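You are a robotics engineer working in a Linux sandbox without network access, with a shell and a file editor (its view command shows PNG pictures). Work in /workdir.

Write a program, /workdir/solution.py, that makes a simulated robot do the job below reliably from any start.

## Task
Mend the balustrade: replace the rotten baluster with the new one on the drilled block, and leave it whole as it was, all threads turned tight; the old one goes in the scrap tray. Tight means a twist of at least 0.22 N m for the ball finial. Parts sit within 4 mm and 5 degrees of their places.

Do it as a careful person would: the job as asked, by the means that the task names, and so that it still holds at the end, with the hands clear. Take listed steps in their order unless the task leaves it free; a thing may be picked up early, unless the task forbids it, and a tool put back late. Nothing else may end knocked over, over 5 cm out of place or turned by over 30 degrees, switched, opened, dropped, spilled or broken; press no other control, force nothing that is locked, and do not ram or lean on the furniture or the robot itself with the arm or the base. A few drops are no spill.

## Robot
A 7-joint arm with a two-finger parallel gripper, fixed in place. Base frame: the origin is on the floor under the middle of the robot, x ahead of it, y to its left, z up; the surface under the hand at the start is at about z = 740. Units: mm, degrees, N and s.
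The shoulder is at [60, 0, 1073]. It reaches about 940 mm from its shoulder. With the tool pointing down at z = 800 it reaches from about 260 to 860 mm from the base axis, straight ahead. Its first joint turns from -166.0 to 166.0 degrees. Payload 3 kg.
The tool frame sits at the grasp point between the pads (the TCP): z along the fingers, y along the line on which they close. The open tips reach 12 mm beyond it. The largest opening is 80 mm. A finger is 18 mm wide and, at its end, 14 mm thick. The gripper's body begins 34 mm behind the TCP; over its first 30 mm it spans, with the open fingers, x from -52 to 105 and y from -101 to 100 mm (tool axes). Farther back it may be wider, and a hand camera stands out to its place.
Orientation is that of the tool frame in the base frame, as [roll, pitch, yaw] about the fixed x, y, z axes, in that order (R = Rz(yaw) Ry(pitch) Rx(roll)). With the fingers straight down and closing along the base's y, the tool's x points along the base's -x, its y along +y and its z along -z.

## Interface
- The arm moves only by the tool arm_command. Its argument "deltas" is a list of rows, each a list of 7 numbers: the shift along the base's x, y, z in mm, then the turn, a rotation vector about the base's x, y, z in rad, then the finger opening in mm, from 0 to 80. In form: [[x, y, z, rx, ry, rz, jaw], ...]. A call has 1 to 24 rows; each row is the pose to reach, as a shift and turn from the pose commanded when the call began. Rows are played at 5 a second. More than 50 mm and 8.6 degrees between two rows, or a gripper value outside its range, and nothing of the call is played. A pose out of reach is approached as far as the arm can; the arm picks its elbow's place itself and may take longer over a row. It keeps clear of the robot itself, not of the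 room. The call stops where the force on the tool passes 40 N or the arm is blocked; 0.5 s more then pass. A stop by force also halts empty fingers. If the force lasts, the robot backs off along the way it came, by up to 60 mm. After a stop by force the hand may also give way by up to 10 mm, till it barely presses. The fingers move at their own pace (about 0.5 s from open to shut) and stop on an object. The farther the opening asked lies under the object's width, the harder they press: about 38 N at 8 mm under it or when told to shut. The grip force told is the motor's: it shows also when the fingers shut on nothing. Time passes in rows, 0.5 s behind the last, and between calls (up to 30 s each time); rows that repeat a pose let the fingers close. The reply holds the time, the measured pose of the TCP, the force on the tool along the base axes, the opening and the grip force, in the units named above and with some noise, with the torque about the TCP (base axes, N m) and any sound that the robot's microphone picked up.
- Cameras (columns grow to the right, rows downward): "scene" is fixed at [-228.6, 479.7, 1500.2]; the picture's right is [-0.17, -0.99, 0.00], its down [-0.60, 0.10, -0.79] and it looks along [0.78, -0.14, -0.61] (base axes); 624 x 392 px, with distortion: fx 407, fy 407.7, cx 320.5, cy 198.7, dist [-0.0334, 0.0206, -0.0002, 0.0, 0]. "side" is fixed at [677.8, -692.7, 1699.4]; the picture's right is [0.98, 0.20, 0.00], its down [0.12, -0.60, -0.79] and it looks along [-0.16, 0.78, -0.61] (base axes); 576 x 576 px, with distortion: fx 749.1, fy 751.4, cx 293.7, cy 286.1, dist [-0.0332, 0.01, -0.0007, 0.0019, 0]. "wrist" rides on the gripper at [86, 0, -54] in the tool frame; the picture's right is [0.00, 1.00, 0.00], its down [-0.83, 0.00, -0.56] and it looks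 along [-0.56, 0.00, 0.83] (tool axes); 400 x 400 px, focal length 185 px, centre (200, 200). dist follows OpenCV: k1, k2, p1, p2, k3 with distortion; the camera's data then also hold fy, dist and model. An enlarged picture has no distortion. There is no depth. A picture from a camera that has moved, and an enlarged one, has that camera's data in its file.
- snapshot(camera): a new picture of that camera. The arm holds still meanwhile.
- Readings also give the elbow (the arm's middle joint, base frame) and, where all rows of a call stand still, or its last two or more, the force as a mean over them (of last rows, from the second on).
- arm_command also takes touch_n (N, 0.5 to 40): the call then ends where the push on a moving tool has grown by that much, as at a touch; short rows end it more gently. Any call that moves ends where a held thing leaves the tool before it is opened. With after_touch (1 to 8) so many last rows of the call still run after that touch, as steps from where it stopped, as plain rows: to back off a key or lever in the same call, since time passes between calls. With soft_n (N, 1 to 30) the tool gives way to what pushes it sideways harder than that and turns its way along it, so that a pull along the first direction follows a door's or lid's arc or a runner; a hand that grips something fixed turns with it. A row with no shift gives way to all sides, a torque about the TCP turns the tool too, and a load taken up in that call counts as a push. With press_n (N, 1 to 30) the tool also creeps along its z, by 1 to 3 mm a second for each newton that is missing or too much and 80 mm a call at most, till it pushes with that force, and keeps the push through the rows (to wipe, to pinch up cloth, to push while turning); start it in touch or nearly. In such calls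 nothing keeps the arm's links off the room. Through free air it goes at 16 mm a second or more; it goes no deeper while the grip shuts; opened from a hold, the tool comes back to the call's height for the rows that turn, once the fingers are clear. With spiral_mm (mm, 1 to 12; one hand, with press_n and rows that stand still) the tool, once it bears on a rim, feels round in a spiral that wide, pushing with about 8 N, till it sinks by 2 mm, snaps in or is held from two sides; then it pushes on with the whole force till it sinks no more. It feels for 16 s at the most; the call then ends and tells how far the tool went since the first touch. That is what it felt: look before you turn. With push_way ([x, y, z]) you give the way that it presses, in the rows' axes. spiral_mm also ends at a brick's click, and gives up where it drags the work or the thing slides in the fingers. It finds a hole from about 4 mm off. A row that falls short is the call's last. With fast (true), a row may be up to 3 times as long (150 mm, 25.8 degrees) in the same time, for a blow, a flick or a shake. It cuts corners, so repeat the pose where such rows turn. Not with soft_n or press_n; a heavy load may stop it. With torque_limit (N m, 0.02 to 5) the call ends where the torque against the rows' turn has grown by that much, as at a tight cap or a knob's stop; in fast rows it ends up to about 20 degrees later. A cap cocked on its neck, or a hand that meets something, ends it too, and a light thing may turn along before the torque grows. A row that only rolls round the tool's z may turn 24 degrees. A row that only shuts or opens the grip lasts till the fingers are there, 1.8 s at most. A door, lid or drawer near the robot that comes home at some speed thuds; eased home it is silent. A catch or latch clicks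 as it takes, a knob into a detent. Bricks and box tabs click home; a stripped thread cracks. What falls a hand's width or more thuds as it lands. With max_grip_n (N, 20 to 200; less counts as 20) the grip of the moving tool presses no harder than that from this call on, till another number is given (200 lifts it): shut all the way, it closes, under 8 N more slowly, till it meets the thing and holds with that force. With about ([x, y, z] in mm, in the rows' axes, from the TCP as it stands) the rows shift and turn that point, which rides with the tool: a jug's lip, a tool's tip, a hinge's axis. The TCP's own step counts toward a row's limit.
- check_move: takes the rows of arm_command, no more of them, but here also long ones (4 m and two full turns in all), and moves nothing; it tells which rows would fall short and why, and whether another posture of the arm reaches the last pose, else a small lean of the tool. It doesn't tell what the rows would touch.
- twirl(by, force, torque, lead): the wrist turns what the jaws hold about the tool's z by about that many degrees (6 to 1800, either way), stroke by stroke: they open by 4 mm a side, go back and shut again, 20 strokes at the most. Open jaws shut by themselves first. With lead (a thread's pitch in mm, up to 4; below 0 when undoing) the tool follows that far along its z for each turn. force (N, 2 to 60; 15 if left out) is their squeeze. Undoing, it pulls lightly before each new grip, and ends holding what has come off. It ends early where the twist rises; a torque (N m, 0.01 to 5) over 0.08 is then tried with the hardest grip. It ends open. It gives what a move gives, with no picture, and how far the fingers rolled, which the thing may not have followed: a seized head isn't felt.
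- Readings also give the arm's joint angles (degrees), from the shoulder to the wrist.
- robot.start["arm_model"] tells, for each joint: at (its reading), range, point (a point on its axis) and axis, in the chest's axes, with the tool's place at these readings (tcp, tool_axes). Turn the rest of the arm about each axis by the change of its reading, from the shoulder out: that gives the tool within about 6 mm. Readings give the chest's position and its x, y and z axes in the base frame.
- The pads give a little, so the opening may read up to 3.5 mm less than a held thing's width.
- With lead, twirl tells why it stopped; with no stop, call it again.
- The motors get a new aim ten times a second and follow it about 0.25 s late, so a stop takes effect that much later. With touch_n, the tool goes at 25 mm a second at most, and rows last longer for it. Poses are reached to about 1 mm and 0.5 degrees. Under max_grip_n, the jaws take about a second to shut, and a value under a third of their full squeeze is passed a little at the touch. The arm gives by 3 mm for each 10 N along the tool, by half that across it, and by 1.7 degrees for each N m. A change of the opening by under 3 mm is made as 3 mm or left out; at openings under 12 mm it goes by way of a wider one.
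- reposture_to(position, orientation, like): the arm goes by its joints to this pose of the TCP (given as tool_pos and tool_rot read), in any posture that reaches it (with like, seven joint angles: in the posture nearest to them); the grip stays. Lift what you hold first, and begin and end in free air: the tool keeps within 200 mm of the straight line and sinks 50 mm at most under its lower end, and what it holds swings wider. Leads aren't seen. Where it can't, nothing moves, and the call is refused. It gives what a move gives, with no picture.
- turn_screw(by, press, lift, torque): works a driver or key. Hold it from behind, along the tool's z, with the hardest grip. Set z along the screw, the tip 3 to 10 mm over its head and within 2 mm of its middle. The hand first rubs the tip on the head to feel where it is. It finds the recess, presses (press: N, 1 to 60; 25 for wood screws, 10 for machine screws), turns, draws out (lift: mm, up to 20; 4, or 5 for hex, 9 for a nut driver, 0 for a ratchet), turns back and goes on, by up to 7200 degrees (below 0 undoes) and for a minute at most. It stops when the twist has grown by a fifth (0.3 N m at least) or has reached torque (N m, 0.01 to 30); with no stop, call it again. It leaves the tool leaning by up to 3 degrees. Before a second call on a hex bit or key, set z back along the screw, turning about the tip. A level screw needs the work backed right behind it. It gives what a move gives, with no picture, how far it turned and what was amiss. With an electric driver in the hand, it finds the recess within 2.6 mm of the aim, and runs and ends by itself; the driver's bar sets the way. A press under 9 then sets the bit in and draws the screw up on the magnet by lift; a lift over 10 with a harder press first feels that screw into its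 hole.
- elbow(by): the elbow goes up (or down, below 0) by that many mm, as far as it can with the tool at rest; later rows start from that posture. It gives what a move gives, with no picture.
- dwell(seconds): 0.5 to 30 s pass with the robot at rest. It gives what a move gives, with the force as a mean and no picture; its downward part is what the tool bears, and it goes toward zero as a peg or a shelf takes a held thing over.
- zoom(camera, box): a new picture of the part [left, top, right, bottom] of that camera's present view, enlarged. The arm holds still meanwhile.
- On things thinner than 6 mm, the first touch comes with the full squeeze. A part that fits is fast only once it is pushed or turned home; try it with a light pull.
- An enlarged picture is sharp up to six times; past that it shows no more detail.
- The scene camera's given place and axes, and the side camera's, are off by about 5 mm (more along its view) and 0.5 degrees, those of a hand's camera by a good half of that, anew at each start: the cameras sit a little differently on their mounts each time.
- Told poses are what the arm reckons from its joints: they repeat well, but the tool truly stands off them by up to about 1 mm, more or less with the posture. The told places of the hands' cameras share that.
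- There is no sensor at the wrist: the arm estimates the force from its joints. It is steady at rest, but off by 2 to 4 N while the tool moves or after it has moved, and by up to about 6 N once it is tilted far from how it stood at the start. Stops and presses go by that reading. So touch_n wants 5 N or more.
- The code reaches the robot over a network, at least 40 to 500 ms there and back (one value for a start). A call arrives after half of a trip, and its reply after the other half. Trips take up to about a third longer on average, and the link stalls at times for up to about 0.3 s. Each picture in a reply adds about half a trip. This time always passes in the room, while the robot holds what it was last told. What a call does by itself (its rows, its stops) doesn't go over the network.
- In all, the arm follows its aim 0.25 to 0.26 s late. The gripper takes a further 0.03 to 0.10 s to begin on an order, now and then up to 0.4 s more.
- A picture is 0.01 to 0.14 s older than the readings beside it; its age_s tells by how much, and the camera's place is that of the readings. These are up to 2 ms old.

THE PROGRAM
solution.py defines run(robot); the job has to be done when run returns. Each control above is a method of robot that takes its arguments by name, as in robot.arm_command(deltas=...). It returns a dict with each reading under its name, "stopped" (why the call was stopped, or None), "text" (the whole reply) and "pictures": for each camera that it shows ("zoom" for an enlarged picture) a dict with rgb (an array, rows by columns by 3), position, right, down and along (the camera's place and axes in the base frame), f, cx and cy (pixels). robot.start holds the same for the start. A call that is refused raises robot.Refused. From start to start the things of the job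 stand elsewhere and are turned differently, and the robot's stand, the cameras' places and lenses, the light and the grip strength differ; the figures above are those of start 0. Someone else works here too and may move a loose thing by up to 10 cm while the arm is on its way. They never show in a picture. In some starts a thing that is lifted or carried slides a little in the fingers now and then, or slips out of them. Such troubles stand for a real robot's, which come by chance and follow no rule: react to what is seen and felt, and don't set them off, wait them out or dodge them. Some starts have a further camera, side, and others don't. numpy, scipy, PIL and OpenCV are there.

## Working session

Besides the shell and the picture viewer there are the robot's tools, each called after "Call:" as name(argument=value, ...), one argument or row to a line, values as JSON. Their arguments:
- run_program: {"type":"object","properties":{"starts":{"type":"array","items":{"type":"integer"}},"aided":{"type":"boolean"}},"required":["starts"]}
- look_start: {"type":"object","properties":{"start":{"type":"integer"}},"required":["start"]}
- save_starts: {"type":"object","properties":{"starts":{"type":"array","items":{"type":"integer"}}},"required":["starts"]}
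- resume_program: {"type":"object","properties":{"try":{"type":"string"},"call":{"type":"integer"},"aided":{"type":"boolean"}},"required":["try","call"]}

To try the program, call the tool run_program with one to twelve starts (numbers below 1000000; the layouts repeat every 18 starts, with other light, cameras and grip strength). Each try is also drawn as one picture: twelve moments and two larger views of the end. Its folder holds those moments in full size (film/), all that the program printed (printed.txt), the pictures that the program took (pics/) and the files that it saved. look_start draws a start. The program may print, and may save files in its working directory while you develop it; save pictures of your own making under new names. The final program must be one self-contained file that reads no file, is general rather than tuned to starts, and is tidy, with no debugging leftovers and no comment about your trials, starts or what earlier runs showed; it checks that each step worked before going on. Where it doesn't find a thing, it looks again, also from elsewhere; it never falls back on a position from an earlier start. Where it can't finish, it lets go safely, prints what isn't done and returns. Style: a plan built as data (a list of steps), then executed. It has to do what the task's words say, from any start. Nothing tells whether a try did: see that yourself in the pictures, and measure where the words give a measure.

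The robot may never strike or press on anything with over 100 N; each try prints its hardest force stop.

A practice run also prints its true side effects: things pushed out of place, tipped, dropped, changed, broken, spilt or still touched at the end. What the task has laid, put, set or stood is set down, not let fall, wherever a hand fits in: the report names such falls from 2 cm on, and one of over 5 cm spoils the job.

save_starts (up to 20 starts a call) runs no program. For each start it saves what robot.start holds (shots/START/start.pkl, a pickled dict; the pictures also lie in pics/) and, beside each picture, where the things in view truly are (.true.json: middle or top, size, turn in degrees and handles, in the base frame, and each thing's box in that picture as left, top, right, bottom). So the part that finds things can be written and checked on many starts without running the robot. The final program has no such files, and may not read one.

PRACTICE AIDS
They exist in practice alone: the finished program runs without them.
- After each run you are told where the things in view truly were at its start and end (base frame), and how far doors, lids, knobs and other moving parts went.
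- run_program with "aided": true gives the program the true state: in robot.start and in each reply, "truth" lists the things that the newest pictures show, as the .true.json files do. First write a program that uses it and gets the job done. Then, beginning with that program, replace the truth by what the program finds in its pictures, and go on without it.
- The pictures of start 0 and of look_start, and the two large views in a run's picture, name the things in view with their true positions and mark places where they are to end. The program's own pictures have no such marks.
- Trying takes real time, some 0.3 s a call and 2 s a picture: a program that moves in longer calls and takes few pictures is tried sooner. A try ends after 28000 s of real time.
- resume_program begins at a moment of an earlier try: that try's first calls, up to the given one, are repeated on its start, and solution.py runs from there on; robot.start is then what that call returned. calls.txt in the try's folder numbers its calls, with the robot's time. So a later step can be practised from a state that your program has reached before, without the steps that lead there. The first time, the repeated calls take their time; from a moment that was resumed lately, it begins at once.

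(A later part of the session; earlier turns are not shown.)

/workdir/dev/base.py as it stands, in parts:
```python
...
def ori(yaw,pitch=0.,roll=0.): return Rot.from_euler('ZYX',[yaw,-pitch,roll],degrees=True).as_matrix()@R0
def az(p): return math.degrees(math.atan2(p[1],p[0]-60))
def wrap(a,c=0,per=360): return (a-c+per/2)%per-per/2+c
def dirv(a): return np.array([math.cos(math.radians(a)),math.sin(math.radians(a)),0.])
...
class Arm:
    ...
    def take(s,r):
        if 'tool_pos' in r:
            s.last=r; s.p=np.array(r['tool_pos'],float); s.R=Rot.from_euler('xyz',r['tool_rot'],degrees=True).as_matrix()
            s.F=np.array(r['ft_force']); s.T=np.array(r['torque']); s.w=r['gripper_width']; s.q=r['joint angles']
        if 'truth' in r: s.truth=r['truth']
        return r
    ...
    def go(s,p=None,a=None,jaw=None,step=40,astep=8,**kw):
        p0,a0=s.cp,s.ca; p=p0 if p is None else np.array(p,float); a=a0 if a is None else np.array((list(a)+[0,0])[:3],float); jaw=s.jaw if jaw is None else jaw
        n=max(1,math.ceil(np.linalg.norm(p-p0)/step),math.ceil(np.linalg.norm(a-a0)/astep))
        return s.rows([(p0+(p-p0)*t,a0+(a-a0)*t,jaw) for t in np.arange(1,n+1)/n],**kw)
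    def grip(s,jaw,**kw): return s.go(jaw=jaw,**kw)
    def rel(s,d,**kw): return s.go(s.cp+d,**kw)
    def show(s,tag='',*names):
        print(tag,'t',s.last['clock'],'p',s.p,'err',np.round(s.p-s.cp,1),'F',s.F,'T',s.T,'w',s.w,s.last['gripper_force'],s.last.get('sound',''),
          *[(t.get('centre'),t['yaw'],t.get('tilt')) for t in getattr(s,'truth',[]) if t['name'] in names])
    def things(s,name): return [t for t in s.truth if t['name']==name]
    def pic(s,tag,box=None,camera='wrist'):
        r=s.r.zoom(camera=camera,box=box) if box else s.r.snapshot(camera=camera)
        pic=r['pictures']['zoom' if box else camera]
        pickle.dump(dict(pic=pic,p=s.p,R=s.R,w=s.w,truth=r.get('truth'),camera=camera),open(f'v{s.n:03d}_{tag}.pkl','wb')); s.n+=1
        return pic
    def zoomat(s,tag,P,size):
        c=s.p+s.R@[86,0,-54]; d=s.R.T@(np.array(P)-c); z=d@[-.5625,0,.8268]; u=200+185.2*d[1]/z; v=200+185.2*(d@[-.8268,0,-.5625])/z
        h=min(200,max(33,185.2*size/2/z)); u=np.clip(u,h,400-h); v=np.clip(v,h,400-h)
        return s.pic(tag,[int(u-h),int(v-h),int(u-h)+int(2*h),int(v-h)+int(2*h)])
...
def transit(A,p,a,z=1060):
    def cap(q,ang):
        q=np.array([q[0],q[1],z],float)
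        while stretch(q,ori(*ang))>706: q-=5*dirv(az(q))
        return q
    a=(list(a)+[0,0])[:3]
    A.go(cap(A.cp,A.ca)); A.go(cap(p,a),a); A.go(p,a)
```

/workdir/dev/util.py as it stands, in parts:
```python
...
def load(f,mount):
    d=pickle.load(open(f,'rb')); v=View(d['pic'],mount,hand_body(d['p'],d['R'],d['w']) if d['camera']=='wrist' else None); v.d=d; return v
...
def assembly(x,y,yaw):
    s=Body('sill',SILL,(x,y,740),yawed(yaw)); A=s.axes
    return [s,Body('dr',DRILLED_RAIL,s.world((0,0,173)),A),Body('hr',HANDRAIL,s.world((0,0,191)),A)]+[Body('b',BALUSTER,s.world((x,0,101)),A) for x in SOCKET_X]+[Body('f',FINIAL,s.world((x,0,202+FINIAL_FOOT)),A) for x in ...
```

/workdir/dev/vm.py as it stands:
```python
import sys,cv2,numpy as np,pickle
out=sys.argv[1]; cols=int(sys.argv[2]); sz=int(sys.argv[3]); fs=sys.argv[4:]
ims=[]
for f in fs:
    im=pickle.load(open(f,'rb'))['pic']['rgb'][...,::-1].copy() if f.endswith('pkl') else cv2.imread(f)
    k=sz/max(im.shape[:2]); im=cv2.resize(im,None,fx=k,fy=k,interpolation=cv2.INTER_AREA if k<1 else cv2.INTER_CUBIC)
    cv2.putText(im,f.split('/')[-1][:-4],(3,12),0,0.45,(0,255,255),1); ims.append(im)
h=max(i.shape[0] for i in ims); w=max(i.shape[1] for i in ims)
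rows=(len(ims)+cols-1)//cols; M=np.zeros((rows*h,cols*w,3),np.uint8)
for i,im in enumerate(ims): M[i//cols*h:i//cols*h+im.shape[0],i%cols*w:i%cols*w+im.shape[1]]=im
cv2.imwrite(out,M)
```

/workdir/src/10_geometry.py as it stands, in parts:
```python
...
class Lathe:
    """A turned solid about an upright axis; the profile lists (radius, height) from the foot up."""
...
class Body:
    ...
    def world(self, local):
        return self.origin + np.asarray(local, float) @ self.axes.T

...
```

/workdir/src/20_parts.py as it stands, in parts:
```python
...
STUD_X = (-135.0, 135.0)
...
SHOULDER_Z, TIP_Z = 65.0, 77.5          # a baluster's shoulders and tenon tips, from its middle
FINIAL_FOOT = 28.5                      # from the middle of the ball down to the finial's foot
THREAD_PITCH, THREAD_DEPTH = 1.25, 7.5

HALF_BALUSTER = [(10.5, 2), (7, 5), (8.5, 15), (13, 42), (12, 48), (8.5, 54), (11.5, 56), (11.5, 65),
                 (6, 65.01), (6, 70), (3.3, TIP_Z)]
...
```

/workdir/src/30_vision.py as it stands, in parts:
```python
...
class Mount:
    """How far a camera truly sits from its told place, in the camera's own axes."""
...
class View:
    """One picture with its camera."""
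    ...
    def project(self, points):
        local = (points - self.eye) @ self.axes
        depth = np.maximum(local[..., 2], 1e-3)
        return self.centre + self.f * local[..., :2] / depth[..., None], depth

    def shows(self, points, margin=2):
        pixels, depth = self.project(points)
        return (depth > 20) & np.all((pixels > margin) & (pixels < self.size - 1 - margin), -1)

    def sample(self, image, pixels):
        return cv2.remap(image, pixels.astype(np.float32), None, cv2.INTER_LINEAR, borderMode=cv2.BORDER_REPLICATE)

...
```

```bash
cd /workdir; cat dev/g2.txt; d=$(ls -d runs/* | tail -1); echo $d; head -12 $d/printed.txt | cut -c1-250; tail -1 $d/calls.txt; ls $d | tr '\n' ' '
```

```text
0.6 0.09899039032818799
0.4 0.07338543607682682
0.25 0.058922370685913376
0.15 0.05796145389562586
0.1 0.055544314036460436
[[11.5, 0.2], [10.8, 2.4], [7.0, 6.6], [8.2, 16.0], [13.2, 40.9], [12.3, 47.4], [8.2, 53.2], [11.5, 56.2], [11.3, 65.0], [5.9, 65.0], [6.4, 70.6], [5.5, 73.4], [3.5, 77.5]]
0.963963963963964 [552.21 611.7  971.44]
0.8495575221238938 [552.45 612.21 969.97]
0.8173076923076923 [427.8  425.72 797.68]
0.8807339449541285 [640.93 357.59 970.38]
0.6 0.08813243240474987
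0.4 0.0550566466292945
0.25 0.04370885328301657
0.15 0.04099372245664318
0.1 0.04023320826271777
[[14.0, -29.1], [14.4, -23.4], [7.4, -16.8], [8.5, -14.4], [13.8, -10.0], [16.6, -2.6], [16.6, 2.8], [13.4, 10.8], [8.1, 14.7], [2.3, 16.9]]
runs/009_start7
grip t 304.0 p [601.1 486.7 933.4] err [ 0.1 -0.3 -0.6] F [-0.3 -0.9 -0.3] T [0.05 0.1  0.33] w 50.0 36.5  ([601.0, 488.0, 931.0], -71.0, 0)
up t 305.4 p [601.6 487.4 943.7] err [ 0.6  0.4 -0.3] F [ 0.6  0.2 -3.4] T [ 0.12  0.09 -0.03] w 50.0 37.3  ([601.0, 488.0, 941.0], -71.0, 0)
up t 306.5 p [601.  487.4 954.1] err [0.  0.4 0.1] F [ 0.  -0.6 -2.3] T [ 0.32 -0.01  0.09] w 50.0 36.8  ([601.0, 488.0, 952.0], -71.0, 0)
up t 307.6 p [601.4 487.3 964.1] err [0.4 0.3 0.1] F [-0.7 -1.2 -3.5] T [ 0.21 -0.17  0.2 ] w 50.0 37.3  ([601.0, 488.0, 962.0], -71.0, 0)
up t 308.7 p [601.4 487.5 973.8] err [ 0.4  0.5 -0.2] F [ 0.7 -0.1 -3.3] T [0.02 0.09 0.16] w 50.0 36.9  ([601.0, 488.0, 971.0], -71.0, 0)
up t 309.8 p [601.  487.5 983.8] err [ 0.   0.5 -0.2] F [ 0.1 -0.2 -3. ] T [0.18 0.13 0.03] w 50.0 36.7  ([601.0, 488.0, 981.0], -71.0, 0)
stopped stopped in row 1: the force on the tool changed by as much as was asked; the commanded pose now lies on the row's line, as far along as the tool got [0.2 0.  5.8] ['hardest press of base, trunk or arm so far: 40 N', 'stops so far: 1', "stoppe
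set t 317.5 p [215.2 520.  753.8] err [0. 0. 0.] F [ 0.2 -1.4 -2.6] T [ 0.24 -0.04  0.13] w 50.0 37.1  ([215.0, 521.0, 751.0], -45.0, 0)
laid t 319.7 p [215.4 520.2 813.6] err [ 0.2  0.2 -0.2] F [0.7 0.2 0.9] T [-0.14  0.19 -0.01] w 78.0 0.0  ([215.0, 521.0, 751.0], -45.0, 0)
grip t 329.5 p [601.1 488.6 920.7] err [ 0.1  0.6 -0.3] F [ 0.2 -1.2  0.2] T [0.11 0.16 0.17] w 37.6 34.8  ([601.0, 488.0, 913.0], -71.0, 0)
up t 330.9 p [601.  488.3 931. ] err [0.  0.3 0. ] F [ 1.  -0.8  0.1] T [ 0.16  0.06 -0.01] w 37.6 35.1  ([601.0, 487.0, 923.0], -71.0, 0)
up t 332.0 p [601.  488.2 940.9] err [ 0.   0.2 -0.1] F [ 1.4 -0.5 -0.7] T [-0.07  0.13 -0.01] w 37.6 35.8  ([601.0, 488.0, 933.0], -71.0, 0)
217 363.2 s zoom
calls.txt film film.png pics printed.txt solution.py v000_rail.pkl v001_rail.pkl v002_rail.pkl v003_rail.pkl v004_held.pkl v005_held.pkl v006_held.pkl v007_laid.pkl v008_rail.pkl v009_rail.pkl v010_rail.pkl v011_rail.pkl v012_held.pkl v013_held.pkl v014_held.pkl v015_laid.pkl v016_open.pkl v017_open.pkl v018_open.pkl v019_open.pkl v020_rot.pkl v021_rot.pkl v022_rot.pkl v023_rot.pkl 
```

```bash
cd /workdir; d=runs/009_start7; python3 dev/vm.py dev/m.png 4 330 $d/v000* $d/v005* $d/v007* $d/v008* $d/v010* $d/v013* $d/v015* $d/v016* $d/v018* $d/v021* $d/v022* $d/v023*
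cat > dev/e7.py <<'E'
def run(robot):
    A=Arm(robot); Z=np.array([0,0,1.]); A.jaw=15
    def T(n): 
        t=A.things(n)[0]; return np.array(t['centre']),t['yaw']
    tray=np.array([41,677,744.]); yaw=135; e=dirv(yaw)   # foot points along e
    L=895-763.5; lean=45
    foot=tray+e*72+Z*3
    p=foot-ori(yaw,lean)[:,2]*L
    transit(A,p+Z*25,(yaw,lean)); A.show('over','rotten baluster'); A.pic('tray')
    A.rel(-Z*35,touch_n=5,max_grip_n=20); A.show('touch','rotten baluster')
    foot=A.p+A.R[:,2]*L
    for k in range(1,7):
        el=45-(45-4.3)*k/6
        A.go(foot+L*(-e*math.cos(math.radians(el))+Z*math.sin(math.radians(el))),(yaw,lean*(1-k/6)),astep=3); A.show('piv','rotten baluster','scrap tray')
        if k%2==0: A.pic('piv')
    A.grip(45); A.rel(Z*60); A.show('done','rotten baluster','scrap tray'); A.pic('tray')
    # the new one
    c=np.array([358,276,884.]); sy=-70.7; yaw=sy+90
    transit(A,c+Z*50,(yaw,0)); A.pic('new'); A.go(c); A.grip(15,max_grip_n=200); A.show('grip','baluster')
    A.rel(Z*30,step=6); A.pic('new'); A.show('up','baluster')
    h=np.array([592,512.6,896.])+[1.5,0,0]
    transit(A,h+Z*30,(yaw,0),1090); A.pic('ins'); A.zoomat('ins',h*[1,1,0]+Z*790,80)
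    for k in range(8): A.rel(-Z*(16 if k==0 else 2.5)); A.show('dn')
    A.grip(40); A.rel(Z*50); A.show('in','baluster')
    c,y=T('drilled rail'); c[2]+=8; yaw=wrap(y,az(c)+45,180); A.jaw=70
    transit(A,c+Z*40,(yaw,0)); A.go(c); A.grip(28); A.rel(Z*30); A.show('rail','drilled rail'); A.pic('held')
E
cat dev/base.py dev/e7.py > solution.py
```

```text
(no output)
```

View /workdir/dev/m.png

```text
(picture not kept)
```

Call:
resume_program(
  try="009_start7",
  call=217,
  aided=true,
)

```text
start 7: the program ran to its end; ended at 424 s after 47 calls; force stops 1, the hardest at 121 N; side effects: none; picture: runs/010_start7/film.png
truly, at the start (base frame, mm): balustrade sill middle [600.0, 488.0, 846.0], turned -70.0 degrees; baluster middle [573.0, 565.0, 841.0], turned -70.0 degrees; baluster middle [358.0, 276.0, 829.0], turned -29.0 degrees; baluster middle [609.0, 463.0, 841.0], turned -70.0 degrees; baluster middle [627.0, 412.0, 841.0], turned -70.0 degrees; drilled rail middle [600.0, 488.0, 913.0], turned -70.0 degrees; handrail middle [600.0, 488.0, 931.0], turned -70.0 degrees; ball finial middle [555.0, 615.0, 965.0], turned -70.0 degrees; ball finial middle [645.0, 361.0, 965.0], turned -70.0 degrees; rotten baluster middle [591.0, 514.0, 841.0], turned -70.0 degrees; scrap tray top [41.0, 677.0, 744.0], turned -45.0 degrees
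truly, at the end (base frame, mm): balustrade sill middle [601.0, 487.0, 846.0], turned -71.0 degrees; baluster middle [574.0, 564.0, 841.0], turned -71.0 degrees; baluster middle [592.0, 513.0, 841.0], turned -29.0 degrees; baluster middle [610.0, 462.0, 841.0], turned -71.0 degrees; baluster middle [627.0, 411.0, 841.0], turned -71.0 degrees; drilled rail middle [626.0, 228.0, 760.0], turned -38.0 degrees; handrail middle [220.0, 515.0, 751.0], turned -45.0 degrees; ball finial middle [435.0, 433.0, 763.0], turned -76.0 degrees; ball finial middle [381.0, 518.0, 763.0], turned 2.0 degrees; rotten baluster middle [51.0, 670.0, 774.0], turned 48.0 degrees; scrap tray top [25.0, 698.0, 744.0], turned -45.0 degrees; cramp wedge middle [700.0, 106.0, 752.0], turned 45.0 degrees; cramp wedge middle [600.0, 6.0, 752.0], turned 45.0 degrees; frame stile middle [713.0, 6.0, 755.0], turned -135.0 degrees; drilled block middle [358.0, 276.0, 752.0], turned -29.0 degrees
1.0, 783.0], 40.0, 99) (None, -45.0, None) ([25.0, 698.0, 755.0], -45.0, 0)
stopped None [-1.  -1.7 -9. ] ['hardest press of base, trunk or arm so far: 40 N', 'stops so far: 1']
done t 384.6 p [ 81.8 635.2 805.9] err [0. 0. 0.] F [ 0.  -0.3 -0.2] T [-0.04 -0.09  0.01] w 44.8 0.0  ([51.0, 670.0, 774.0], 48.0, 73) (None, -45.0, None) ([25.0, 698.0, 755.0], -45.0, 0)
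grip t 394.7 p [358.1 275.9 884.9] err [ 0.1 -0.1  0.9] F [ 0.4 -0.7 -0.4] T [-0.06  0.03  0.08] w 23.6 31.6  ([574.0, 564.0, 841.0], -71.0, 0) ([358.0, 276.0, 829.0], -29.0, 1) ([610.0, 462.0, 841.0], -71.0, 0) ([627.0, 411.0, 841.0], -71.0, 0)
up t 396.4 p [357.7 275.6 914.9] err [-0.3 -0.4  0.9] F [ 0.3 -0.7  0.4] T [-0.05  0.13  0.12] w 23.6 31.6  ([574.0, 564.0, 841.0], -71.0, 0) ([357.0, 276.0, 859.0], -29.0, 1) ([610.0, 462.0, 841.0], -71.0, 0) ([627.0, 411.0, 841.0], -71.0, 0)
dn t 404.4 p [593.8 512.4 911. ] err [ 0.3 -0.2  1. ] F [ 0.8 -0.9 -0.4] T [0.07 0.17 0.01] w 23.6 31.3 
dn t 405.3 p [593.6 512.5 907.8] err [ 0.1 -0.1  0.3] F [ 0.4 -0.8 -0.3] T [-0.05  0.12  0.08] w 23.6 31.3 
dn t 406.2 p [593.4 512.3 905.1] err [-0.1 -0.3  0.1] F [ 0.3 -1.  -0.4] T [0.16 0.27 0.16] w 23.6 31.5 
dn t 407.1 p [593.4 512.7 902.9] err [-0.1  0.1  0.4] F [-0.2  0.6 -0.2] T [0.16 0.04 0.1 ] w 23.6 31.5 
dn t 408.0 p [593.6 512.6 900.4] err [0.1 0.  0.4] F [-0.6  0.2  0. ] T [-0.08  0.05  0.04] w 23.6 31.7 
dn t 408.9 p [593.5 512.7 898.1] err [0.  0.1 0.6] F [-0.2 -0.1 -0.6] T [ 0.   -0.09  0.05] w 23.6 31.0 
dn t 409.8 p [593.7 512.9 896.6] err [0.2 0.3 1.6] F [-0.5 -0.9  1.6] T [ 0.06 -0.2  -0.04] w 23.6 31.2 
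dn t 410.7 p [593.9 513.1 896.6] err [0.4 0.5 4.1] F [-1.4 -1.6  6.5] T [-0.03 -0.16 -0.05] w 23.6 31.7 
in t 413.3 p [593.5 512.  942.6] err [ 0.  -0.6  0.1] F [ 1.2 -1.2 -1.1] T [0.07 0.18 0.1 ] w 40.4 0.1  ([574.0, 564.0, 841.0], -71.0, 0) ([592.0, 513.0, 841.0], -29.0, 0) ([610.0, 462.0, 841.0], -71.0, 0) ([627.0, 411.0, 841.0], -71.0, 0)
stopped stopped in row 1: the force on the tool passed its limit at 121 N (the readings are from after the stop); the commanded pose is now the measured one [ 0.2 -0.4 12. ] ['hardest press of base, trunk or arm so far: 40 N', 'stops so far: 2, the hardest at 121 N', 'stopped in row 1: the force on the tool passed its limit at 121 N (the readings are from after the stop); the commanded pose is now the measured one']
rail t 424.0 p [590.4 178.  810.5] err [-0.8 -0.6 -0.5] F [ 1.5 -0.6 -0.5] T [0.13 0.3  0.05] w 27.6 0.0  ([626.0, 228.0, 760.0], -38.0, 5)
```

```bash
cd /workdir; d=$(ls -d runs/* | tail -1); echo $d; head -11 $d/printed.txt | cut -c1-220; tail -1 $d/calls.txt
```

```text
runs/010_start7
over t 370.4 p [ 55.7 662.3 865.3] err [-0.1  0.1  0.3] F [-0.9 -1.7  0.6] T [ 0.43  0.07 -0.22] w 24.0 35.1  ([31.0, 687.0, 829.0], 54.0, 45)
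touch t 372.8 p [ 55.1 662.1 829.6] err [-0.7 -0.1 -0.4] F [-1.7 -1.   0.5] T [ 0.34 -0.01 -0.23] w 24.4 18.8  ([25.0, 694.0, 804.0], 50.0, 65)
piv t 374.1 p [ 62.6 655.  818.3] err [0.1 0.1 0.3] F [-0.9 -2.4 -0.1] T [ 0.38  0.03 -0.23] w 24.4 19.0  ([31.0, 688.0, 798.0], 48.0, 72) (None, -45.0, None) ([27.0, 694.0, 755.0], -45.0, 0)
piv t 375.4 p [ 69.  648.5 805.2] err [ 0.2 -0.1  0. ] F [-0.4 -1.9  1. ] T [ 0.28 -0.03  0.04] w 24.4 18.8  ([37.0, 681.0, 789.0], 47.0, 79) (None, -45.0, None) ([27.0, 694.0, 755.0], -45.0, 0)
piv t 376.9 p [ 73.3 643.6 792.2] err [-0.7  0.1  0.7] F [-1.1 -2.1  1.2] T [ 0.37 -0.07 -0.11] w 24.4 19.6  ([42.0, 676.0, 777.0], 46.0, 82) (None, -45.0, None) ([27.0, 694.0, 755.0], -45.0, 0)
stopped None [-0.6  1.8 10.6] ['hardest press of base, trunk or arm so far: 40 N', 'stops so far: 1']
piv t 378.2 p [ 77.4 641.3 787.6] err [0. 0. 0.] F [-3.6 -3.4 21.1] T [0.2  0.09 0.07] w 24.4 19.4  ([47.0, 673.0, 791.0], 42.0, 107) (None, -45.0, None) ([27.0, 695.0, 755.0], -45.0, 0)
stopped stopped in row 3: the held thing left the tool; the commanded pose is now the measured one [ 0.7  0.2 -4.2] ['hardest press of base, trunk or arm so far: 40 N', 'stops so far: 1', 'stopped in row 3: the held thin
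piv t 380.1 p [ 81.4 636.9 757.7] err [0. 0. 0.] F [ 0.9 -1.4 -0.7] T [ 0.09  0.2  -0.02] w 16.0 0.1  ([53.0, 670.0, 781.0], 41.0, 92) (None, -45.0, None) ([26.0, 696.0, 755.0], -45.0, 0)
stopped None [0.6 1.7 8.4] ['hardest press of base, trunk or arm so far: 40 N', 'stops so far: 1']
piv t 381.5 p [ 82.8 636.9 754.9] err [0. 0. 0.] F [ 2.6 -4.2 14.7] T [ 0.37  0.37 -0.14] w 16.0 0.1  ([53.0, 671.0, 783.0], 40.0, 99) (None, -45.0, None) ([25.0, 698.0, 755.0], -45.0, 0)
264 424.2 s snapshot
```

```bash
cd /workdir; d=runs/010_start7; ls $d/film | tr '\n' ' '; tail -9 $d/calls.txt | tr '\n' ';'; python3 - <<'E'
import pickle,glob
for f in sorted(glob.glob('/workdir/runs/010_start7/v*.pkl')):
    d=pickle.load(open(f,'rb')); print(f[-14:],[(t['centre'],t['yaw'],t['tilt']) for t in d['truth'] if t['name']=='drilled rail'])
E
cat > dev/e8.py <<'E'
def run(robot):
    A=Arm(robot); Z=np.array([0,0,1.]); A.jaw=70
    def T(n): 
        t=A.things(n)[0]; return np.array(t['centre']),t['yaw']
    c,y=T('drilled rail'); c[2]+=8; yaw=wrap(y,az(c)+45,180)
    A.go([A.cp[0],A.cp[1],1060]); A.pic('s',camera='scene'); A.show('up','drilled rail')
    p0=A.cp.copy()
    for k in range(1,5):
        A.go(p0+(np.array([c[0],c[1],1060])-p0)*k/4,(yaw,0)); A.pic('s',camera='scene'); A.show('way','drilled rail')
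    for z in (1000,950,900,860,830,810):
        A.go([c[0],c[1],z]); A.pic('s',camera='scene'); A.show('down','drilled rail')
E
cat dev/base.py dev/e8.py > solution.py
```

```text
00_295s.png 01_311s.png 02_311s.png 03_328s.png 04_347s.png 05_347s.png 06_369s.png 07_369s.png 08_391s.png 09_412s.png 10_412s.png 11_424s.png 256 412.2 s arm_command;257 413.3 s arm_command;258 414.6 s arm_command;259 418.3 s arm_command;260 420.4 s arm_command;261 421.5 s arm_command;262 423.1 s arm_command;263 424.0 s arm_command;264 424.2 s snapshot;/v000_tray.pkl [([591.0, 179.0, 761.0], -45.0, 5)]
7/v001_piv.pkl [([591.0, 179.0, 761.0], -45.0, 5)]
7/v002_piv.pkl [([591.0, 179.0, 761.0], -45.0, 5)]
7/v003_piv.pkl [([591.0, 179.0, 761.0], -45.0, 5)]
/v004_tray.pkl [([591.0, 179.0, 761.0], -45.0, 5)]
7/v005_new.pkl [([591.0, 179.0, 761.0], -45.0, 5)]
7/v006_new.pkl [([591.0, 179.0, 761.0], -45.0, 5)]
7/v007_ins.pkl [([591.0, 179.0, 761.0], -45.0, 5)]
7/v008_ins.pkl [([591.0, 179.0, 761.0], -45.0, 5)]
/v009_held.pkl [([626.0, 228.0, 760.0], -38.0, 5)]
```

Call:
resume_program(
  try="010_start7",
  call=257,
  aided=true,
)

```text
start 7: the program ran to its end; ended at 433 s after 22 calls; force stops 0; side effects: none; picture: runs/011_start7/film.png
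truly, at the start (base frame, mm): balustrade sill middle [600.0, 488.0, 846.0], turned -70.0 degrees; baluster middle [573.0, 565.0, 841.0], turned -70.0 degrees; baluster middle [358.0, 276.0, 829.0], turned -29.0 degrees; baluster middle [609.0, 463.0, 841.0], turned -70.0 degrees; baluster middle [627.0, 412.0, 841.0], turned -70.0 degrees; drilled rail middle [600.0, 488.0, 913.0], turned -70.0 degrees; handrail middle [600.0, 488.0, 931.0], turned -70.0 degrees; ball finial middle [555.0, 615.0, 965.0], turned -70.0 degrees; ball finial middle [645.0, 361.0, 965.0], turned -70.0 degrees; rotten baluster middle [591.0, 514.0, 841.0], turned -70.0 degrees; scrap tray top [41.0, 677.0, 744.0], turned -45.0 degrees
truly, at the end (base frame, mm): balustrade sill middle [601.0, 487.0, 846.0], turned -71.0 degrees; baluster middle [574.0, 564.0, 841.0], turned -71.0 degrees; baluster middle [592.0, 513.0, 841.0], turned -29.0 degrees; baluster middle [610.0, 462.0, 841.0], turned -71.0 degrees; baluster middle [627.0, 411.0, 841.0], turned -71.0 degrees; drilled rail middle [591.0, 179.0, 761.0], turned -45.0 degrees; handrail middle [222.0, 514.0, 751.0], turned -45.0 degrees; ball finial middle [435.0, 433.0, 763.0], turned -76.0 degrees; ball finial middle [381.0, 518.0, 763.0], turned 2.0 degrees; rotten baluster middle [49.0, 670.0, 774.0], turned 48.0 degrees; scrap tray top [21.0, 701.0, 744.0], turned -44.0 degrees; cramp wedge middle [699.0, 104.0, 752.0], turned 45.0 degrees; cramp wedge middle [600.0, 6.0, 752.0], turned 45.0 degrees; frame stile middle [713.0, 6.0, 755.0], turned -135.0 degrees; drilled block middle [358.0, 276.0, 752.0], turned -29.0 degrees
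up t 415.7 p [ 594.2  510.9 1060.4] err [-0.7  0.1  0.4] F [ 0.  -0.7 -0.1] T [0.   0.06 0.19] w 70.4 0.1  ([591.0, 179.0, 761.0], -45.0, 5)
way t 419.7 p [ 593.9  428.4 1060.2] err [-0.   0.5  0.2] F [ 0.  -0.1 -0.2] T [-0.02  0.08  0.04] w 70.4 0.1  ([591.0, 179.0, 761.0], -45.0, 5)
way t 421.3 p [ 592.5  345.1 1060.2] err [-0.5  0.2  0.2] F [0.4 0.  1. ] T [0.01 0.22 0.07] w 70.4 0.0  ([591.0, 179.0, 761.0], -45.0, 5)
way t 422.9 p [ 591.9  262.1 1060.7] err [-0.1  0.2  0.7] F [ 0.6 -0.8  0.3] T [-0.01  0.17  0.02] w 70.4 0.1  ([591.0, 179.0, 761.0], -45.0, 5)
way t 424.5 p [ 590.5  179.5 1060.4] err [-0.5  0.5  0.4] F [ 1.3 -0.7  0.1] T [0.16 0.07 0.01] w 70.4 0.0  ([591.0, 179.0, 761.0], -45.0, 5)
down t 425.9 p [ 590.7  179.4 1000.9] err [-0.3  0.4  0.9] F [-0.5 -0.2  1. ] T [ 0.09  0.04 -0.15] w 70.4 0.2  ([591.0, 179.0, 761.0], -45.0, 5)
down t 427.3 p [590.7 179.3 950.8] err [-0.3  0.3  0.8] F [ 0.9 -0.6  1.1] T [0.24 0.2  0.05] w 70.4 0.1  ([591.0, 179.0, 761.0], -45.0, 5)
down t 428.7 p [590.4 179.4 900.8] err [-0.6  0.4  0.8] F [ 1.4 -0.5  1.1] T [-0.01  0.28  0.06] w 70.4 0.0  ([591.0, 179.0, 761.0], -45.0, 5)
down t 429.9 p [590.6 179.4 860.8] err [-0.4  0.4  0.8] F [-0.1 -0.8  1. ] T [-0.03  0.11  0.14] w 70.4 0.0  ([591.0, 179.0, 761.0], -45.0, 5)
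down t 431.1 p [591.  179.6 831.1] err [0.  0.6 1.1] F [ 0.7 -0.1  0.5] T [0.06 0.17 0.05] w 70.4 0.1  ([591.0, 179.0, 761.0], -45.0, 5)
down t 432.3 p [590.6 179.6 810.6] err [-0.4  0.6  0.6] F [-0.3 -0.8  0.1] T [0.02 0.09 0.05] w 70.4 0.0  ([591.0, 179.0, 761.0], -45.0, 5)
```

```bash
cd /workdir; cat > dev/e8.py <<'E'
def run(robot):
    A=Arm(robot); Z=np.array([0,0,1.]); A.jaw=70
    A.take(robot.snapshot(camera='scene')); A.show('now','drilled rail')
    for k in range(5):
        A.rel(-Z*8,touch_n=6); A.take(robot.snapshot(camera='scene')); A.show('down','drilled rail')
E
cat dev/base.py dev/e8.py > solution.py
```

```text
(no output)
```

Call:
resume_program(
  try="010_start7",
  call=260,
  aided=true,
)

```text
start 7: the program ran to its end; ended at 428 s after 11 calls; force stops 0; side effects: none; picture: runs/012_start7/film.png
truly, at the start (base frame, mm): balustrade sill middle [600.0, 488.0, 846.0], turned -70.0 degrees; baluster middle [573.0, 565.0, 841.0], turned -70.0 degrees; baluster middle [358.0, 276.0, 829.0], turned -29.0 degrees; baluster middle [609.0, 463.0, 841.0], turned -70.0 degrees; baluster middle [627.0, 412.0, 841.0], turned -70.0 degrees; drilled rail middle [600.0, 488.0, 913.0], turned -70.0 degrees; handrail middle [600.0, 488.0, 931.0], turned -70.0 degrees; ball finial middle [555.0, 615.0, 965.0], turned -70.0 degrees; ball finial middle [645.0, 361.0, 965.0], turned -70.0 degrees; rotten baluster middle [591.0, 514.0, 841.0], turned -70.0 degrees; scrap tray top [41.0, 677.0, 744.0], turned -45.0 degrees
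truly, at the end (base frame, mm): balustrade sill middle [601.0, 487.0, 846.0], turned -71.0 degrees; baluster middle [574.0, 564.0, 841.0], turned -71.0 degrees; baluster middle [592.0, 513.0, 841.0], turned -29.0 degrees; baluster middle [610.0, 462.0, 841.0], turned -71.0 degrees; baluster middle [627.0, 411.0, 841.0], turned -71.0 degrees; drilled rail middle [591.0, 179.0, 761.0], turned -45.0 degrees; handrail middle [222.0, 514.0, 751.0], turned -45.0 degrees; ball finial middle [435.0, 433.0, 763.0], turned -76.0 degrees; ball finial middle [381.0, 518.0, 763.0], turned 2.0 degrees; rotten baluster middle [49.0, 670.0, 774.0], turned 48.0 degrees; scrap tray top [21.0, 701.0, 744.0], turned -44.0 degrees; cramp wedge middle [699.0, 104.0, 752.0], turned 45.0 degrees; cramp wedge middle [600.0, 6.0, 752.0], turned 45.0 degrees; frame stile middle [713.0, 6.0, 755.0], turned -135.0 degrees; drilled block middle [358.0, 276.0, 752.0], turned -29.0 degrees
now t 421.3 p [592.5 177.6 806.3] err [0. 0. 0.] F [ 1.  -0.4  0.9] T [ 0.    0.18 -0.01] w 70.4 0.2  ([591.0, 179.0, 761.0], -45.0, 5)
down t 422.6 p [591.8 177.4 797.5] err [-0.7 -0.2 -0.8] F [-0.8 -0.2  1.1] T [0.03 0.08 0.2 ] w 70.4 0.1  ([591.0, 179.0, 761.0], -45.0, 5)
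down t 423.9 p [591.9 177.5 789.7] err [-0.6 -0.1 -0.6] F [ 0.2 -0.6  0. ] T [ 0.19 -0.03  0.01] w 70.4 0.1  ([591.0, 179.0, 761.0], -45.0, 5)
down t 425.2 p [591.9 177.5 781.9] err [-0.6 -0.1 -0.4] F [ 0.5 -1.  -0.2] T [0.06 0.09 0.09] w 70.4 0.0  ([591.0, 179.0, 761.0], -45.0, 5)
down t 426.6 p [591.8 177.6 773.8] err [-0.7  0.  -0.5] F [0.2 0.2 0. ] T [-0.13  0.18  0.01] w 70.4 0.1  ([591.0, 179.0, 761.0], -45.0, 5)
down t 427.9 p [592.2 177.8 765.5] err [-0.3  0.2 -0.8] F [ 0.2 -0.9  0.3] T [0.05 0.07 0.05] w 70.4 0.0  ([591.0, 179.0, 761.0], -45.0, 5)
```

```bash
cd /workdir; python3 - <<'E'
s=open('src/20_parts.py').read()
a=s.index('HALF_BALUSTER ='); b=s.index('SILL = ')
s=s[:a]+'''HALF_BALUSTER = [(11.2, 1.2), (10.5, 2.6), (7, 6.4), (8.2, 16), (13, 41), (12.3, 47.4), (8.2, 53.2), (11.4, 56.2),
                 (11.4, SHOULDER_Z), (6.1, SHOULDER_Z + 0.01), (6.1, 71), (5.4, 73.5), (3.5, TIP_Z)]
BALUSTER = [Lathe([(r, -z) for r, z in HALF_BALUSTER[::-1]] + HALF_BALUSTER)]
FINIAL = [Lathe([(14.2, -FINIAL_FOOT), (14.2, -23.3), (7.4, -16.8), (8.4, -14.5), (13.7, -10.2), (16.7, -2.7),
                 (16.7, 2.7), (13.5, 10.6), (8.1, 14.7), (2.3, 16.8)])]
'''+s[b:]
s=s.replace('FINIAL_FOOT = 28.5 ','FINIAL_FOOT = 28.8 ')
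open('src/20_parts.py','w').write(s)
E
cat > dev/c1.py <<'E'
from util import *
for s in range(18):
    st=pickle.load(open(f'../shots/{s}/start.pkl','rb')); T=json.load(open(f'../shots/{s}/pics/000_scene.true.json'))['things']
    t=[t for t in T if t['name']=='balustrade sill'][0]; B=assembly(*t['centre'][:2],t['yaw'])
    tr=[t for t in T if t['name']=='scrap tray' and 'top' in t]; ro=[t for t in T if t['name']=='rotten baluster'][0]
    o=f'{s:2d}'
    for cam in ('scene','wrist'):
        v=View(st['pictures'][cam],Mount())
        def col(P,q=(50,)):
            P=P[v.shows(P)]
            if len(P)<3: return '-'
            c=v.sample(v.colour,v.project(P)[0][None])[0]
            return '/'.join(' '.join(f'{x:5.2f}' for x in np.percentile(c,k,axis=0)[1:]) for k in q)
        o+=' | wood '+col(np.array([B[2].world((x,0,y)) for x in range(-150,150,10) for y in(-5,5)]+[B[0].world((x,0,z)) for x in STUD_X for z in range(40,160,5)]),(20,80))
        o+=' bench '+col(np.array([B[0].world((x,y,0)) for x in range(-250,250,10) for y in(-130,-100,-70,70,100)]),(30,))
        if cam=='scene':
            o+=' tray '+(col(np.array([np.array(tr[0]['top'])+[x,y,0] for x in(-20,0,20) for y in(-20,0,20)])) if tr else '-')
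            o+=' rot '+col(np.array([np.array(ro['centre'])+[0,0,z] for z in range(-50,0,4)]))
    print(o)
E
cd dev; python3 c1.py
```

```text
 0 | wood  0.17  0.20/ 0.26  0.32 bench -0.15  0.10 tray  0.52  0.07 rot  0.02  0.08 | wood  0.12  0.11/ 0.30  0.39 bench -0.16  0.06
 1 | wood  0.13  0.05/ 0.30  0.30 bench -0.20 -0.03 tray  0.43 -0.09 rot -0.01  0.03 | wood  0.09  0.05/ 0.24  0.28 bench -0.25 -0.04
 2 | wood  0.19  0.21/ 0.30  0.37 bench -0.15  0.14 tray  0.64  0.15 rot  0.09  0.17 | wood -0.02 -0.01/ 0.00  0.02 bench -0.16  0.08
 3 | wood  0.18  0.15/ 0.28  0.29 bench -0.16  0.07 tray  0.51  0.00 rot  0.16  0.12 | wood  0.31  0.35/ 0.32  0.36 bench -0.16  0.09
 4 | wood  0.16  0.14/ 0.34  0.38 bench -0.11  0.07 tray  0.58  0.06 rot  0.08  0.11 | wood  0.22  0.22/ 0.31  0.30 bench -0.10  0.11
 5 | wood  0.15  0.15/ 0.19  0.19 bench -0.21  0.02 tray  0.57  0.01 rot -0.11 -0.09 | wood  0.09  0.03/ 0.26  0.27 bench -0.20 -0.01
 6 | wood  0.29  0.26/ 0.37  0.38 bench -0.13  0.03 tray  0.56  0.01 rot  0.09  0.08 | wood  0.14  0.07/ 0.33  0.31 bench -0.14  0.02
 7 | wood  0.11  0.11/ 0.20  0.27 bench -0.23  0.02 tray  0.44 -0.03 rot -0.13  0.04 | wood  0.02  0.00/ 0.25  0.33 bench -0.26 -0.03
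 8 | wood  0.16  0.14/ 0.25  0.27 bench -0.19 -0.01 tray  0.49 -0.04 rot -0.05  0.03 | wood  0.07  0.01/ 0.27  0.32 bench -0.21 -0.05
 9 | wood  0.12  0.11/ 0.28  0.35 bench -0.15  0.02 tray  0.42 -0.06 rot  0.02  0.07 | wood  0.09  0.05/ 0.29  0.35 bench -0.15 -0.01
10 | wood  0.30  0.34/ 0.38  0.44 bench -0.06  0.19 tray  0.59  0.17 rot  0.11  0.17 | wood  0.00  0.09/ 0.29  0.39 bench -0.13  0.16
11 | wood  0.17  0.12/ 0.29  0.31 bench -0.18  0.01 tray  0.59  0.03 rot -0.11 -0.03 | wood -0.04  0.02/ 0.28  0.32 bench -0.21  0.02
12 | wood  0.15  0.10/ 0.31  0.32 bench -0.15  0.03 tray  0.50 -0.01 rot  0.04  0.01 | wood  0.14  0.10/ 0.32  0.32 bench -0.14  0.04
13 | wood  0.22  0.35/ 0.27  0.40 bench -0.11  0.23 tray  0.52  0.19 rot -0.05  0.19 | wood -0.09 -0.07/ 0.28  0.38 bench -0.08  0.19
14 | wood  0.25  0.28/ 0.27  0.30 bench -0.15  0.07 tray - rot  0.03  0.05 | wood  0.19  0.18/ 0.32  0.32 bench -0.15  0.05
15 | wood  0.11  0.07/ 0.26  0.28 bench -0.22 -0.02 tray  0.27  0.28 rot -0.04 -0.03 | wood  0.15  0.10/ 0.28  0.28 bench -0.17  0.00
16 | wood  0.21  0.18/ 0.33  0.32 bench -0.12  0.06 tray  0.60  0.04 rot -0.05  0.00 | wood  0.14  0.08/ 0.35  0.32 bench -0.13  0.04
17 | wood  0.09  0.11/ 0.21  0.26 bench -0.23  0.03 tray  0.53  0.02 rot -0.08 -0.00 | wood  0.17  0.15/ 0.29  0.30 bench -0.12  0.06
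```

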